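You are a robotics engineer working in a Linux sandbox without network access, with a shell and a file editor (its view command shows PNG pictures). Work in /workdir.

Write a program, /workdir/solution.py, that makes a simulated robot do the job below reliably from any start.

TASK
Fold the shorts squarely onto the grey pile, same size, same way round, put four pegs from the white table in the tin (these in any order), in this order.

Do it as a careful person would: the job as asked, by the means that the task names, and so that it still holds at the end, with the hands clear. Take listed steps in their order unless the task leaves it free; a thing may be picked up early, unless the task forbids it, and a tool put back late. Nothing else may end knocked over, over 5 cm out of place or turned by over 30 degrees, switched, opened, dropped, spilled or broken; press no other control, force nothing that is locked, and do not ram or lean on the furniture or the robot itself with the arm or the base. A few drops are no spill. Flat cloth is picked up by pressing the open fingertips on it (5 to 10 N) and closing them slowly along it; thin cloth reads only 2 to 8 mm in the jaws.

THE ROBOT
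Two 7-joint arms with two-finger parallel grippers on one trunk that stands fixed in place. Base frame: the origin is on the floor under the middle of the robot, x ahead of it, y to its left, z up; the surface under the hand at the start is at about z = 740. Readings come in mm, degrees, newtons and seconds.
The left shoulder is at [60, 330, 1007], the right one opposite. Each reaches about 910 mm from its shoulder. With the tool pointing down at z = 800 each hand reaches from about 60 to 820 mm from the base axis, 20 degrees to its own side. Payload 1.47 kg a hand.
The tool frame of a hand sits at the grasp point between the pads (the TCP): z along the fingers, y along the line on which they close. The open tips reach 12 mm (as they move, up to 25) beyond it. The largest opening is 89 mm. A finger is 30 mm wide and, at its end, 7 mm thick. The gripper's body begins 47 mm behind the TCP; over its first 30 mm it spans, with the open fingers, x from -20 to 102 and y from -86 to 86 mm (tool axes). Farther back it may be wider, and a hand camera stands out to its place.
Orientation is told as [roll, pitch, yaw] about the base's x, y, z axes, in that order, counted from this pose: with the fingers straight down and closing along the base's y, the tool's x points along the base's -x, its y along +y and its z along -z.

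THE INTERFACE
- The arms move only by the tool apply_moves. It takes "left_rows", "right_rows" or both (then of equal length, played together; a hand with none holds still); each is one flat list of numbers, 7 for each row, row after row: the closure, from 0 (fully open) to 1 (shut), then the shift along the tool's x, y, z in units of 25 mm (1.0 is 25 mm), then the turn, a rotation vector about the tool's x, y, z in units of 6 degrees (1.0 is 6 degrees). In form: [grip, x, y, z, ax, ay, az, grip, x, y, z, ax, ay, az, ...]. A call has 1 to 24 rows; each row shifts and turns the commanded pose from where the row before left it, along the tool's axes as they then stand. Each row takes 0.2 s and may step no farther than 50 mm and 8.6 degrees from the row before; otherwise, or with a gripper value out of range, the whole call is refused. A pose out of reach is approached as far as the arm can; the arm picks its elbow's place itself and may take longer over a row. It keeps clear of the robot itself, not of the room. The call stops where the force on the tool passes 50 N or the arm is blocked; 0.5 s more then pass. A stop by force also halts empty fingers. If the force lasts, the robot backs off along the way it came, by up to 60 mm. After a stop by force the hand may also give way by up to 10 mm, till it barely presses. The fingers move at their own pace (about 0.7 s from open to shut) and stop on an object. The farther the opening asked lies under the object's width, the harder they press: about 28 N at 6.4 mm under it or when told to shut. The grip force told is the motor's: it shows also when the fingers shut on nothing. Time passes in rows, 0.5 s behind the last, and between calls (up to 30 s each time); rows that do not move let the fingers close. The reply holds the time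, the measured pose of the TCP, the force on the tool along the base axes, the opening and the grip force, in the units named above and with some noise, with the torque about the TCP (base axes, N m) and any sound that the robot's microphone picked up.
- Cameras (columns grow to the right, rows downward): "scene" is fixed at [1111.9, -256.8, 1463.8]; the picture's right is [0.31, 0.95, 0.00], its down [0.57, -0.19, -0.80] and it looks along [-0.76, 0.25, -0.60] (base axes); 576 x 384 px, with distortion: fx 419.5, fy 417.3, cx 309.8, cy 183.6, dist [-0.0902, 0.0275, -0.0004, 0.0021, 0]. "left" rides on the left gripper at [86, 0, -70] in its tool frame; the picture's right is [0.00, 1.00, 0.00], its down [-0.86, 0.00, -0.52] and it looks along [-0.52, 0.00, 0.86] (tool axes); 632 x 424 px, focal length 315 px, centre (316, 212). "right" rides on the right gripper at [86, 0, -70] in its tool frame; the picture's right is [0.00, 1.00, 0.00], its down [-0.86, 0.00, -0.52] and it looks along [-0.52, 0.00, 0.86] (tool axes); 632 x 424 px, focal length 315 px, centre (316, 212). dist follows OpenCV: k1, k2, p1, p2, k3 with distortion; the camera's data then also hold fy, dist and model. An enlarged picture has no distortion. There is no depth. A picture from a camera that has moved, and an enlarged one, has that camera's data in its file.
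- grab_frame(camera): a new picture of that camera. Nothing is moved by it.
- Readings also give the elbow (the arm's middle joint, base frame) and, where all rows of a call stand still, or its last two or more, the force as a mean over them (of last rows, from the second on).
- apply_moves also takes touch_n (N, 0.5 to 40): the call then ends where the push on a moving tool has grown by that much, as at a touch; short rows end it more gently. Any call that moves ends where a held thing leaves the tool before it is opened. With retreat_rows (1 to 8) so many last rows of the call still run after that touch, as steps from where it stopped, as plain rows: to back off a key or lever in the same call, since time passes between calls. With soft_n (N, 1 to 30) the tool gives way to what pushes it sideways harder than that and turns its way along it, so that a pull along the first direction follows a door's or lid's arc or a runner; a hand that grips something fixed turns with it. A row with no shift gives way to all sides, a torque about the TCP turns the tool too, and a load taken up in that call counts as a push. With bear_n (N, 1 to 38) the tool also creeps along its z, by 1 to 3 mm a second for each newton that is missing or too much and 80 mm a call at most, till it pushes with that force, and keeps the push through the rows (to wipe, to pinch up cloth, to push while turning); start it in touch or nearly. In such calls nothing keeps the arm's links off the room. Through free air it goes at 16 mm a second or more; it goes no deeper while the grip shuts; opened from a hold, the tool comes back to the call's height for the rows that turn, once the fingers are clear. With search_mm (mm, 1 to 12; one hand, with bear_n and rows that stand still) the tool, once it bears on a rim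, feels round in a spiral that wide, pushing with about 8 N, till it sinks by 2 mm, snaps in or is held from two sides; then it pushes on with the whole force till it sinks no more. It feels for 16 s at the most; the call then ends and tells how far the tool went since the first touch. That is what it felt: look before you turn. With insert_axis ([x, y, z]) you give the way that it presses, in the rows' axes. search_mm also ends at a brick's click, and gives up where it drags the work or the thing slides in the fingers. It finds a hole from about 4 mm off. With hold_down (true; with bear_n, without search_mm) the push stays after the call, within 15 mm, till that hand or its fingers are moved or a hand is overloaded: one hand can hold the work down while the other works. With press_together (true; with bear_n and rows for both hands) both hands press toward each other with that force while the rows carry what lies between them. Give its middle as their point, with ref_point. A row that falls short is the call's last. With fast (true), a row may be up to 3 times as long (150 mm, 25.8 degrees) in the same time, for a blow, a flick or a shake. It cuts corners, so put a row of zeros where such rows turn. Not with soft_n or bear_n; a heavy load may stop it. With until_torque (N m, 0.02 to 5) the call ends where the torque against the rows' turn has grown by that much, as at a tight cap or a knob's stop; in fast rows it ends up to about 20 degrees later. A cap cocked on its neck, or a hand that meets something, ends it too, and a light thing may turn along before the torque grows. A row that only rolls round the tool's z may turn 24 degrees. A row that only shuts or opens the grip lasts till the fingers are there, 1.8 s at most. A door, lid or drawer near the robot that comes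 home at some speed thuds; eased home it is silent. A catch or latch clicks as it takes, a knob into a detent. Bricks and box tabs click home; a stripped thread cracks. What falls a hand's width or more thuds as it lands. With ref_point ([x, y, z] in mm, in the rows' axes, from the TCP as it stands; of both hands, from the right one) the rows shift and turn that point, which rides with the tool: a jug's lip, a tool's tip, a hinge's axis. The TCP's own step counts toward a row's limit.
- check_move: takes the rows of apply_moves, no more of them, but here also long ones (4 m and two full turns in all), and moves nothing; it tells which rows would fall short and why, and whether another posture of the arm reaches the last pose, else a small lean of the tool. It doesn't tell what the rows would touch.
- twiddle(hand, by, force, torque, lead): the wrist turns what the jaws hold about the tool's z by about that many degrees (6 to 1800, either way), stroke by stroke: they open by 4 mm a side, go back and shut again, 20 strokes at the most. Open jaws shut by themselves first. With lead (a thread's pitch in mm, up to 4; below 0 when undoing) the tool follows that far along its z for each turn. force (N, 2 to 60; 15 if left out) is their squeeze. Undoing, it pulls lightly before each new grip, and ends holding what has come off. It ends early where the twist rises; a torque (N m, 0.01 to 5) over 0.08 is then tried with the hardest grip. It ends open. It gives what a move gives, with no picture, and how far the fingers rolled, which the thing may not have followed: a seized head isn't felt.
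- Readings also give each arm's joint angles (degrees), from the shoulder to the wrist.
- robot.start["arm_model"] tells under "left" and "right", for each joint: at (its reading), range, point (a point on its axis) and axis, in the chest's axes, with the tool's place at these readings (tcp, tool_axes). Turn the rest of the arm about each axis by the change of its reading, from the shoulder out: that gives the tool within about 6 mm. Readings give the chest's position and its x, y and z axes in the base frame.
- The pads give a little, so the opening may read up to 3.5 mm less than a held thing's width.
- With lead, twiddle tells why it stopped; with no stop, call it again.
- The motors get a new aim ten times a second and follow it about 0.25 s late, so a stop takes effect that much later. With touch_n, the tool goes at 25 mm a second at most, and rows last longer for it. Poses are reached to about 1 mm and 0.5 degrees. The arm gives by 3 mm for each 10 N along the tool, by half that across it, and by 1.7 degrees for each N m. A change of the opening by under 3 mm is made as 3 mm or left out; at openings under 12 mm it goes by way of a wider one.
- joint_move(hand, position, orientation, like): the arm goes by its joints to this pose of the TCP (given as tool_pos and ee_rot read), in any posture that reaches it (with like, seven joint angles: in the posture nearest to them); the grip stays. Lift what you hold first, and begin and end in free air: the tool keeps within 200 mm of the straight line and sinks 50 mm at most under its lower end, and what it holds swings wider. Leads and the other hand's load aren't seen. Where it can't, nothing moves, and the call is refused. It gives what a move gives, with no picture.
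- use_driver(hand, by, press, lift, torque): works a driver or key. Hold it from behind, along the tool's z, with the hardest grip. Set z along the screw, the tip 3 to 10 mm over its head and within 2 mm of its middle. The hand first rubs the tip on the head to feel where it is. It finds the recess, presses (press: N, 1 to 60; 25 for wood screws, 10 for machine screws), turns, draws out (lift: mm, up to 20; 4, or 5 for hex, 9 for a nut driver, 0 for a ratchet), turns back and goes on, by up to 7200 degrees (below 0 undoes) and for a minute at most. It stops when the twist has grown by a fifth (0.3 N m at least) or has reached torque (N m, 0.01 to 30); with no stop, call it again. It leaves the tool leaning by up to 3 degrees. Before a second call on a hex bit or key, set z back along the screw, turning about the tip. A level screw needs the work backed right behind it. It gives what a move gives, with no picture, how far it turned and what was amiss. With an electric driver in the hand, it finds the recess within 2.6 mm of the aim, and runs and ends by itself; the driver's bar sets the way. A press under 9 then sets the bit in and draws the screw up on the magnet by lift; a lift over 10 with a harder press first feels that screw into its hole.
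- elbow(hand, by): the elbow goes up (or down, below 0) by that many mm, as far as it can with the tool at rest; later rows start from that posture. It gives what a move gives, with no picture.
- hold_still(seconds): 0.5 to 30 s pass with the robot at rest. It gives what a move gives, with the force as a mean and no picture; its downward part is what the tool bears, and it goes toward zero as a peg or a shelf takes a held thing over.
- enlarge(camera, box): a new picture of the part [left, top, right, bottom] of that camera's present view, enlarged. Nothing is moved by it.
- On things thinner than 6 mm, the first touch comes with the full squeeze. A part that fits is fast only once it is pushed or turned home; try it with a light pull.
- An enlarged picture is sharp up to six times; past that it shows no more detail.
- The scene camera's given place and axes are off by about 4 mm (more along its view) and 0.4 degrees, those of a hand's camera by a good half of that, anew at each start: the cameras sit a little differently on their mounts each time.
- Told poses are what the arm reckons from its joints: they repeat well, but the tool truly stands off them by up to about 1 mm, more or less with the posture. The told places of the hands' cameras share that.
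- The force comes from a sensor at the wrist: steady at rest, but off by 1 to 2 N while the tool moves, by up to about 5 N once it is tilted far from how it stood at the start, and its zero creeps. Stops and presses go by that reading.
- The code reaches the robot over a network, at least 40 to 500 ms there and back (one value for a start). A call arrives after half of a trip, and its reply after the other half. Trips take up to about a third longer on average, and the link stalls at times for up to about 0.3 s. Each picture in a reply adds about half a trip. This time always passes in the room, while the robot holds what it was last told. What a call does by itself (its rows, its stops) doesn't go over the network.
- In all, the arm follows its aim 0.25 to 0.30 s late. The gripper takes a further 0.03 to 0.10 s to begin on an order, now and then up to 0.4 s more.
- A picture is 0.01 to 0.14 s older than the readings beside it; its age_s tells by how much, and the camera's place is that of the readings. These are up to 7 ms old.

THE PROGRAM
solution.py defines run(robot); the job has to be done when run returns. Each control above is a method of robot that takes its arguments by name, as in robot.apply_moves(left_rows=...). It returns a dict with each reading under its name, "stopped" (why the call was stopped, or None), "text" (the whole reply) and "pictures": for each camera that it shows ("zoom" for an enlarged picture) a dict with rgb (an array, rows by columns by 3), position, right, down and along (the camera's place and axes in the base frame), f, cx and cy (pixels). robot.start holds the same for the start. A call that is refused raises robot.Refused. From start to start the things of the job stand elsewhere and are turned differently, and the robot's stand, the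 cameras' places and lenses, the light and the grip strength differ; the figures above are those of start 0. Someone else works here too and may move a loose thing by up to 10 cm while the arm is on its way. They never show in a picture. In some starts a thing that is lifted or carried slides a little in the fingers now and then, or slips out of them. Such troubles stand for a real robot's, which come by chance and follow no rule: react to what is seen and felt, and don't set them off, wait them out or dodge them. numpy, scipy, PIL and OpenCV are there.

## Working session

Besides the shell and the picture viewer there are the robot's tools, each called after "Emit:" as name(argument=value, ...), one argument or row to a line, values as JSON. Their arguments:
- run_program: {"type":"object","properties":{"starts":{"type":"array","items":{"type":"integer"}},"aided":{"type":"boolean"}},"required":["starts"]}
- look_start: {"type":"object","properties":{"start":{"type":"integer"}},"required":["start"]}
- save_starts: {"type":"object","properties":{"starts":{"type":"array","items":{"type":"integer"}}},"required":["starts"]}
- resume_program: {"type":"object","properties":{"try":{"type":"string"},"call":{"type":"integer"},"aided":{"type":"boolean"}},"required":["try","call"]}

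Start 0 reads:
time: 0.0
left_tool_pos: [377.6, 266.9, 1082.6]
left_ee_rot: [0.0, 0.0, 0.0]
left_ft_force: [0.0, 0.0, 0.0]
left_wrist_torque: [0.0, 0.0, 0.0]
left_finger_gap: 88.8
left_grip_force: 0.0
left_joint angles: [63.3, -39.9, -35.4, 124.6, -21.9, 89.7, -145.2]
left_elbow: [17.0, 481.9, 1259.1]
right_tool_pos: [441.7, -138.6, 987.4]
right_ee_rot: [0.0, 0.0, 0.0]
right_ft_force: [0.0, 0.0, 0.0]
right_wrist_torque: [0.0, 0.0, 0.0]
right_finger_gap: 88.8
right_grip_force: 0.1
right_joint angles: [52.3, -9.8, -24.2, 123.2, -4.4, 65.8, -149.8]
right_elbow: [75.1, -345.0, 1304.1]
chest position: [-0.1, -0.1, 1006.9]
chest axes: [[1.0, 0.0, 0.0], [0.0, 1.0, 0.0], [0.0, 0.0, 1.0]]
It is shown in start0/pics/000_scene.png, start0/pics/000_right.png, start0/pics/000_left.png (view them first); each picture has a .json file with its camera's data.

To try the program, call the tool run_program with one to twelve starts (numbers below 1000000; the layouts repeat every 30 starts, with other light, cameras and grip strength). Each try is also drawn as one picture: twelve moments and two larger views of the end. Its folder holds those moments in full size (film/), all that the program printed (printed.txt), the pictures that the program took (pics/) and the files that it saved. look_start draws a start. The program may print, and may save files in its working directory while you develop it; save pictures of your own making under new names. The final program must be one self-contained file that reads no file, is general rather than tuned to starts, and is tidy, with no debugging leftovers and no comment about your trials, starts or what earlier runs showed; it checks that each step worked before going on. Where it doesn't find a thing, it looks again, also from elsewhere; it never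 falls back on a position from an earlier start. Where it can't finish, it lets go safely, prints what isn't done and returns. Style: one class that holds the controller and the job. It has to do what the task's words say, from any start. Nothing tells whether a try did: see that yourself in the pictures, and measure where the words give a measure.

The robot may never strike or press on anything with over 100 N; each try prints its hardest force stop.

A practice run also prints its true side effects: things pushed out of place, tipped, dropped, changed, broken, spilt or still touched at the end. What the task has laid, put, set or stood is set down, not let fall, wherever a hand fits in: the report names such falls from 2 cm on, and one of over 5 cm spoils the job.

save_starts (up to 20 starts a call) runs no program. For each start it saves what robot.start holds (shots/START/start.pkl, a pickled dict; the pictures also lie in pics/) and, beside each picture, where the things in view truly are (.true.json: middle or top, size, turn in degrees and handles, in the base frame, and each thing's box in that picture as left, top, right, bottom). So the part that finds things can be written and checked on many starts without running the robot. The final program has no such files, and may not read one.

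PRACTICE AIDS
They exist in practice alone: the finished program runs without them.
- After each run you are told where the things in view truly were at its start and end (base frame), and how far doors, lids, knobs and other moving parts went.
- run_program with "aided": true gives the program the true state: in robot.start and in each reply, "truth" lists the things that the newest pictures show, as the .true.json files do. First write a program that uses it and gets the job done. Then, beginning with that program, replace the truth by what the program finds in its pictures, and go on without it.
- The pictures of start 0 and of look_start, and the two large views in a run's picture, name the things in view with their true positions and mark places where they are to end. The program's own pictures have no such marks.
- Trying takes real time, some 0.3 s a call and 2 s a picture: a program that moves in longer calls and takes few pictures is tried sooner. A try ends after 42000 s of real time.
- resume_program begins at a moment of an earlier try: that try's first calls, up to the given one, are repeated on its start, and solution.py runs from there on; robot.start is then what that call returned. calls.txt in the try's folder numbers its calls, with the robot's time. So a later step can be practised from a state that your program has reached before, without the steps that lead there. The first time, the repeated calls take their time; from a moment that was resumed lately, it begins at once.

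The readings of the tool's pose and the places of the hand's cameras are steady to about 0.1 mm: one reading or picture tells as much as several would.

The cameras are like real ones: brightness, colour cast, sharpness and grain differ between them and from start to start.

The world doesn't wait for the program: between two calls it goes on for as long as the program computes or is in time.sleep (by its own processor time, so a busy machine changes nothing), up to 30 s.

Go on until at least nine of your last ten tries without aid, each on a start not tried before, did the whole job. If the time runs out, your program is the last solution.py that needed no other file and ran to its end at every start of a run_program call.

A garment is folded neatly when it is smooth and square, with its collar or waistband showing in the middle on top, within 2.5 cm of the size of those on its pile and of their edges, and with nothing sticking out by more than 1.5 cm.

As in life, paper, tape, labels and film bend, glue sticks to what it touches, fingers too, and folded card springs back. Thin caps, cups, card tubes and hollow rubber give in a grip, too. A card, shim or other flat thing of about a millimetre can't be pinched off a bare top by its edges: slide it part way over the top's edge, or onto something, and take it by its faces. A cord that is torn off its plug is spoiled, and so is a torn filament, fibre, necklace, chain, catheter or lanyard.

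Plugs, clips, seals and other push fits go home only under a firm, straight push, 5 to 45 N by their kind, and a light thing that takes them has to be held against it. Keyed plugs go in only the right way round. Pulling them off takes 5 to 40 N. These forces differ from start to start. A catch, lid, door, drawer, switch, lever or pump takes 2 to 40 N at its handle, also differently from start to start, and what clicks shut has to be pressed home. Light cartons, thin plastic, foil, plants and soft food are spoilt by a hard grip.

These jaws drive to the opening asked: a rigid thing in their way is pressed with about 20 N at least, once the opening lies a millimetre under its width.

```bash
cd /workdir; ls -laR . | head -50; cat start0/pics/*.json; nproc; free -g; python3 -c "import sys, cv2, scipy, numpy; print(sys.version, cv2.__version__, scipy.__version__, numpy.__version__)"
```

```text
.:
total 16
drwxr-xr-x  4 agent agent 4096 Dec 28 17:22 .
drwxr-xr-x 22 root  root  4096 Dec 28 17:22 ..
drwxr-xr-x  2 agent agent 4096 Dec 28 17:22 pics
drwxr-xr-x  3 agent agent 4096 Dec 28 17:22 start0

./pics:
total 8
drwxr-xr-x 2 agent agent 4096 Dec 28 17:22 .
drwxr-xr-x 4 agent agent 4096 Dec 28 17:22 ..

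./start0:
total 12
drwxr-xr-x 3 agent agent 4096 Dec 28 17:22 .
drwxr-xr-x 4 agent agent 4096 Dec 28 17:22 ..
drwxr-xr-x 2 agent agent 4096 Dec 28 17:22 pics

./start0/pics:
total 996
drwxr-xr-x 2 agent agent   4096 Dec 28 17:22 .
drwxr-xr-x 3 agent agent   4096 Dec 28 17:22 ..
-rw-r--r-- 1 agent agent    190 Jan  1  1970 000_left.json
-rw-r--r-- 1 agent agent 326200 Jan  1  1970 000_left.png
-rw-r--r-- 1 agent agent    194 Jan  1  1970 000_right.json
-rw-r--r-- 1 agent agent 359435 Jan  1  1970 000_right.png
-rw-r--r-- 1 agent agent    275 Jan  1  1970 000_scene.json
-rw-r--r-- 1 agent agent 308226 Jan  1  1970 000_scene.png
{"position": [291.5, 266.5, 1153.2], "right": [0.0012, 1.0, 0.001], "down": [0.855, -0.0015, 0.5186], "along": [0.5186, 0.0002, -0.855], "f": 315.2, "cx": 316.0, "cy": 212.0, "age_s": 0.034}{"position": [355.8, -138.5, 1058.2], "right": [0.0005, 1.0, 0.0008], "down": [0.8552, -0.0009, 0.5183], "along": [0.5183, 0.0004, -0.8552], "f": 315.2, "cx": 316.0, "cy": 212.0, "age_s": 0.029}{"position": [1111.9, -256.8, 1463.8], "right": [0.3085, 0.9512, 0.0], "down": [0.5714, -0.1853, -0.7995], "along": [-0.7605, 0.2467, -0.6007], "f": 419.5, "cx": 309.8, "cy": 183.6, "fy": 417.3, "dist": [-0.0902, 0.0275, -0.0004, 0.0021, 0], "model": "radial", "age_s": 0.09}2
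               total        used        free      shared  buff/cache   available
Mem:               3           0           3           0           0           3
Swap:              0           0           0
3.13.15 (main, Aug  5 2026, 12:25:43) [GCC 15.3.0] 4.12.0 1.16.1 2.3.5
```

View /workdir/start0/pics/000_scene.png

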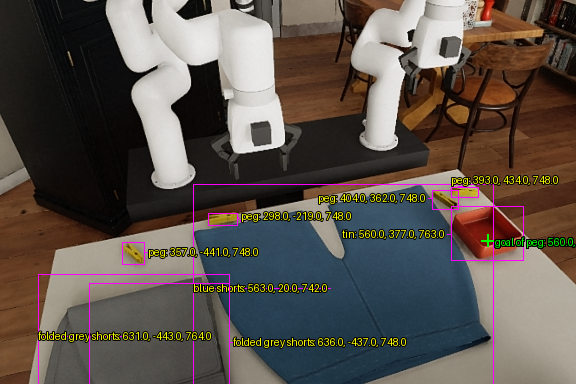

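View /workdir/start0/pics/000_right.png

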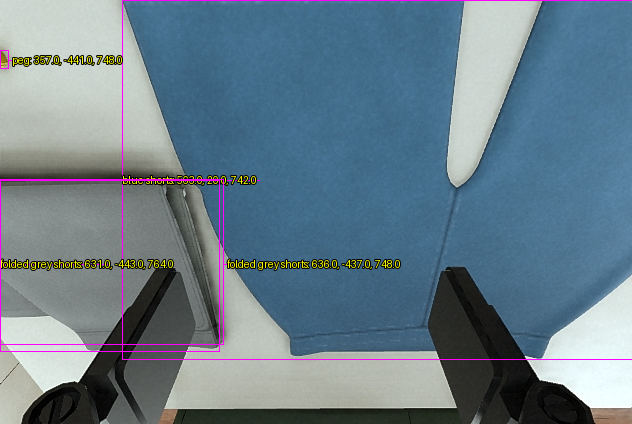

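View /workdir/start0/pics/000_left.png

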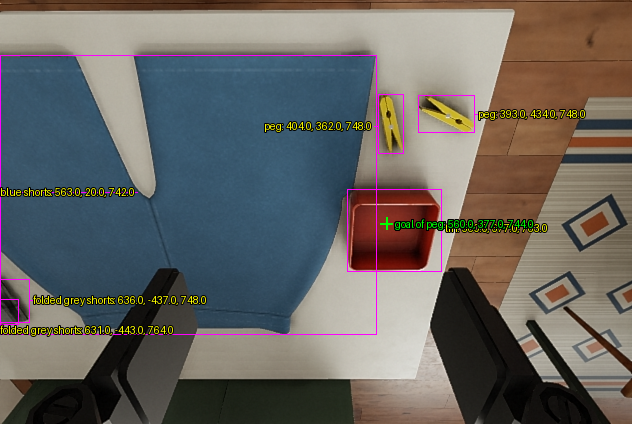

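Emit:
save_starts(
  starts=[0,1,2,3,4,5,6,7,8,9,10,11,12,13,14,15,16,17,18,19],
)

```text
shots/0: start.pkl, pics/000_scene.true.json, pics/000_right.true.json, pics/000_left.true.json
shots/1: start.pkl, pics/000_scene.true.json, pics/000_right.true.json, pics/000_left.true.json
shots/2: start.pkl, pics/000_scene.true.json, pics/000_right.true.json, pics/000_left.true.json
shots/3: start.pkl, pics/000_scene.true.json, pics/000_right.true.json, pics/000_left.true.json
shots/4: start.pkl, pics/000_scene.true.json, pics/000_right.true.json, pics/000_left.true.json
shots/5: start.pkl, pics/000_scene.true.json, pics/000_right.true.json, pics/000_left.true.json
shots/6: start.pkl, pics/000_scene.true.json, pics/000_right.true.json, pics/000_left.true.json
shots/7: start.pkl, pics/000_scene.true.json, pics/000_right.true.json, pics/000_left.true.json
shots/8: start.pkl, pics/000_scene.true.json, pics/000_right.true.json, pics/000_left.true.json
shots/9: start.pkl, pics/000_scene.true.json, pics/000_right.true.json, pics/000_left.true.json
shots/10: start.pkl, pics/000_scene.true.json, pics/000_right.true.json, pics/000_left.true.json
shots/11: start.pkl, pics/000_scene.true.json, pics/000_right.true.json, pics/000_left.true.json
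shots/12: start.pkl, pics/000_scene.true.json, pics/000_right.true.json, pics/000_left.true.json
shots/13: start.pkl, pics/000_scene.true.json, pics/000_right.true.json, pics/000_left.true.json
shots/14: start.pkl, pics/000_scene.true.json, pics/000_right.true.json, pics/000_left.true.json
shots/15: start.pkl, pics/000_scene.true.json, pics/000_right.true.json, pics/000_left.true.json
shots/16: start.pkl, pics/000_scene.true.json, pics/000_right.true.json, pics/000_left.true.json
shots/17: start.pkl, pics/000_scene.true.json, pics/000_right.true.json, pics/000_left.true.json
shots/18: start.pkl, pics/000_scene.true.json, pics/000_right.true.json, pics/000_left.true.json
shots/19: start.pkl, pics/000_scene.true.json, pics/000_right.true.json, pics/000_left.true.json
```

```bash
cd /workdir; ls -R shots/0; cat shots/0/pics/000_scene.true.json; echo; python3 -c "
import pickle
d=pickle.load(open('shots/0/start.pkl','rb'))
for k,v in d.items():
    if k=='pictures':
        for c,p in v.items(): print(c,{a:(b if a!='rgb' else b.shape) for a,b in p.items()})
    else: print(k,repr(v))
"
```

```text
shots/0:
pics
start.pkl

shots/0/pics:
000_left.json
000_left.png
000_left.true.json
000_right.json
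000_right.png
000_right.true.json
000_scene.json
000_scene.png
000_scene.true.json
{"time_s": 0.0, "things": [{"name": "blue shorts", "centre": [563.0, 20.0, 742.0], "corners": [[325.0, 338.0, 745.0], [325.0, -298.0, 745.0], [805.0, -179.0, 746.0], [804.0, 215.0, 750.0]], "top_z": 757.0, "own_corners": [[325.0, 338.0, 745.0], [325.0, -298.0, 745.0], [805.0, -179.0, 746.0], [804.0, 215.0, 750.0]], "lies_open": 1.0, "neck": [805.0, 20.0, 742.0], "box": [193, 184, 493, 397]}, {"name": "peg", "centre": [298.0, -219.0, 748.0], "size": [72.0, 18.0, 16.0], "yaw": -95.0, "tilt": 0, "foot_top_z": [740.0, 756.0], "box": [208, 213, 237, 225]}, {"name": "peg tin", "top": [560.0, 377.0, 744.0], "size": [114.0, 114.0], "yaw": -90.0}, {"name": "peg", "centre": [404.0, 362.0, 748.0], "size": [72.0, 18.0, 16.0], "yaw": 18.0, "tilt": 0, "foot_top_z": [740.0, 756.0], "box": [432, 190, 458, 209]}, {"name": "peg", "centre": [357.0, -441.0, 748.0], "size": [72.0, 18.0, 16.0], "yaw": -148.0, "tilt": 0, "foot_top_z": [740.0, 756.0], "box": [122, 242, 144, 264]}, {"name": "peg", "centre": [393.0, 434.0, 748.0], "size": [72.0, 18.0, 16.0], "yaw": -116.0, "tilt": 0, "foot_top_z": [740.0, 756.0], "box": [451, 187, 478, 197]}, {"name": "tin", "centre": [560.0, 377.0, 763.0], "size": [120.0, 120.0, 45.0], "yaw": -90.0, "tilt": 0, "foot_top_z": [740.0, 786.0], "box": [451, 206, 523, 260]}, {"name": "folded grey shorts", "centre": [631.0, -443.0, 764.0], "size": [317.0, 278.0, 16.0], "yaw": -88.0, "tilt": 0, "foot_top_z": [756.0, 772.0], "box": [38, 274, 229, 397]}, {"name": "folded grey shorts", "centre": [636.0, -437.0, 748.0], "size": [317.0, 278.0, 16.0], "yaw": -91.0, "tilt": 0, "foot_top_z": [740.0, 756.0], "box": [89, 283, 229, 397]}]}
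stopped None
text 'time: 0.0\nleft_tool_pos: [377.6, 266.9, 1082.6]\nleft_ee_rot: [0.0, 0.0, 0.0]\nleft_ft_force: [0.0, 0.0, 0.0]\nleft_wrist_torque: [0.0, 0.0, 0.0]\nleft_finger_gap: 88.8\nleft_grip_force: 0.0\nleft_joint angles: [63.3, -39.9, -35.4, 124.6, -21.9, 89.7, -145.2]\nleft_elbow: [17.0, 481.9, 1259.1]\nright_tool_pos: [441.7, -138.6, 987.4]\nright_ee_rot: [0.0, 0.0, 0.0]\nright_ft_force: [0.0, 0.0, 0.0]\nright_wrist_torque: [0.0, 0.0, 0.0]\nright_finger_gap: 88.8\nright_grip_force: 0.1\nright_joint angles: [52.3, -9.8, -24.2, 123.2, -4.4, 65.8, -149.8]\nright_elbow: [75.1, -345.0, 1304.1]\nchest position: [-0.1, -0.1, 1006.9]\nchest axes: [[1.0, 0.0, 0.0], [0.0, 1.0, 0.0], [0.0, 0.0, 1.0]]'
time 0.0
left_tool_pos [377.6, 266.9, 1082.6]
left_ee_rot [0.0, 0.0, 0.0]
left_ft_force [0.0, 0.0, 0.0]
left_wrist_torque [0.0, 0.0, 0.0]
left_finger_gap 88.8
left_grip_force 0.0
left_joint angles [63.3, -39.9, -35.4, 124.6, -21.9, 89.7, -145.2]
left_elbow [17.0, 481.9, 1259.1]
right_tool_pos [441.7, -138.6, 987.4]
right_ee_rot [0.0, 0.0, 0.0]
right_ft_force [0.0, 0.0, 0.0]
right_wrist_torque [0.0, 0.0, 0.0]
right_finger_gap 88.8
right_grip_force 0.1
right_joint angles [52.3, -9.8, -24.2, 123.2, -4.4, 65.8, -149.8]
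right_elbow [75.1, -345.0, 1304.1]
chest position [-0.1, -0.1, 1006.9]
chest axes [[1.0, 0.0, 0.0], [0.0, 1.0, 0.0], [0.0, 0.0, 1.0]]
scene {'position': array([1111.9, -256.8, 1463.8]), 'right': array([0.3085, 0.9512, 0.    ]), 'down': array([ 0.5714, -0.1853, -0.7995]), 'along': array([-0.7605,  0.2467, -0.6007]), 'f': 419.5, 'cx': 309.8, 'cy': 183.6, 'fy': 417.3, 'dist': array([-0.0902,  0.0275, -0.0004,  0.0021,  0.    ]), 'model': 'radial', 'age_s': 0.09, 'rgb': (384, 576, 3)}
right {'position': array([ 355.8, -138.5, 1058.2]), 'right': array([5.e-04, 1.e+00, 8.e-04]), 'down': array([ 0.8552, -0.0009,  0.5183]), 'along': array([ 5.183e-01,  4.000e-04, -8.552e-01]), 'f': 315.2, 'cx': 316.0, 'cy': 212.0, 'age_s': 0.029, 'rgb': (424, 632, 3)}
left {'position': array([ 291.5,  266.5, 1153.2]), 'right': array([0.0012, 1.    , 0.001 ]), 'down': array([ 0.855 , -0.0015,  0.5186]), 'along': array([ 5.186e-01,  2.000e-04, -8.550e-01]), 'f': 315.2, 'cx': 316.0, 'cy': 212.0, 'age_s': 0.034, 'rgb': (424, 632, 3)}
arm_model {'left': {'at': [63.26, -39.9, -35.38, 124.59, -21.85, 89.69, -145.2], 'range': [[-175.0, 175.0], [-116.0, 118.0], [-175.0, 175.0], [-3.0, 181.0], [-175.0, 175.0], [-95.0, 178.0], [-175.0, 175.0]], 'point': [[60.0, 330.0, 0.0], [60.0, 330.0, 0.0], [-24.5, 497.8, 224.8], [17.4, 482.2, 252.2], [315.3, 310.1, 322.5], [315.3, 310.1, 322.5], [377.8, 266.8, 225.5]], 'axis': [[0.0, 0.0, -1.0], [0.8931, 0.4499, 0.0], [0.2886, -0.5728, -0.7672], [0.5283, 0.7635, -0.3713], [-0.8212, 0.5707, 0.0051], [0.5707, 0.8212, 0.0009], [-0.0008, -0.0006, 1.0]], 'slides': [False, False, False, False, False, False, False], 'tcp': [377.9, 266.9, 75.7], 'tool_axes': [[-1.0, 0.0, -0.0008], [0.0, 1.0, 0.0006], [0.0008, 0.0006, -1.0]]}, 'right': {'at': [52.35, -9.78, -24.21, 123.16, -4.36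, 65.79, -149.8], 'range': [[-175.0, 175.0], [-116.0, 118.0], [-175.0, 175.0], [-3.0, 181.0], [-175.0, 175.0], [-95.0, 178.0], [-175.0, 175.0]], 'point': [[60.0, -330.0, 0.0], [60.0, -330.0, 0.0], [29.6, -369.4, 288.7], [75.5, -345.2, 296.9], [375.7, -177.0, 227.2], [375.7, -177.0, 227.2], [441.5, -138.7, 130.3]], 'axis': [[0.0, 0.0, 1.0], [-0.7917, 0.6109, 0.0], [-0.1038, -0.1345, 0.9855], [-0.4751, 0.8771, 0.0697], [0.7883, 0.4595, -0.4093], [-0.5035, 0.864, 0.0002], [0.0006, 0.0006, -1.0]], 'slides': [False, False, False, False, False, False, False], 'tcp': [441.6, -138.6, -19.5], 'tool_axes': [[-1.0, -0.0005, -0.0006], [-0.0005, 1.0, 0.0006], [0.0006, 0.0006, -1.0]]}}
```

Emit:
save_starts(
  starts=[20,21,22,23,24,25,26,27,28,29,30,31,32,33,34,35,36,37,38,39],
)

```text
shots/20: start.pkl, pics/000_scene.true.json, pics/000_right.true.json, pics/000_left.true.json
shots/21: start.pkl, pics/000_scene.true.json, pics/000_right.true.json, pics/000_left.true.json
shots/22: start.pkl, pics/000_scene.true.json, pics/000_right.true.json, pics/000_left.true.json
shots/23: start.pkl, pics/000_scene.true.json, pics/000_right.true.json, pics/000_left.true.json
shots/24: start.pkl, pics/000_scene.true.json, pics/000_right.true.json, pics/000_left.true.json
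shots/25: start.pkl, pics/000_scene.true.json, pics/000_right.true.json, pics/000_left.true.json
shots/26: start.pkl, pics/000_scene.true.json, pics/000_right.true.json, pics/000_left.true.json
shots/27: start.pkl, pics/000_scene.true.json, pics/000_right.true.json, pics/000_left.true.json
shots/28: start.pkl, pics/000_scene.true.json, pics/000_right.true.json, pics/000_left.true.json
shots/29: start.pkl, pics/000_scene.true.json, pics/000_right.true.json, pics/000_left.true.json
shots/30: start.pkl, pics/000_scene.true.json, pics/000_right.true.json, pics/000_left.true.json
shots/31: start.pkl, pics/000_scene.true.json, pics/000_right.true.json, pics/000_left.true.json
shots/32: start.pkl, pics/000_scene.true.json, pics/000_right.true.json, pics/000_left.true.json
shots/33: start.pkl, pics/000_scene.true.json, pics/000_right.true.json, pics/000_left.true.json
shots/34: start.pkl, pics/000_scene.true.json, pics/000_right.true.json, pics/000_left.true.json
shots/35: start.pkl, pics/000_scene.true.json, pics/000_right.true.json, pics/000_left.true.json
shots/36: start.pkl, pics/000_scene.true.json, pics/000_right.true.json, pics/000_left.true.json
shots/37: start.pkl, pics/000_scene.true.json, pics/000_right.true.json, pics/000_left.true.json
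shots/38: start.pkl, pics/000_scene.true.json, pics/000_right.true.json, pics/000_left.true.json
shots/39: start.pkl, pics/000_scene.true.json, pics/000_right.true.json, pics/000_left.true.json
```

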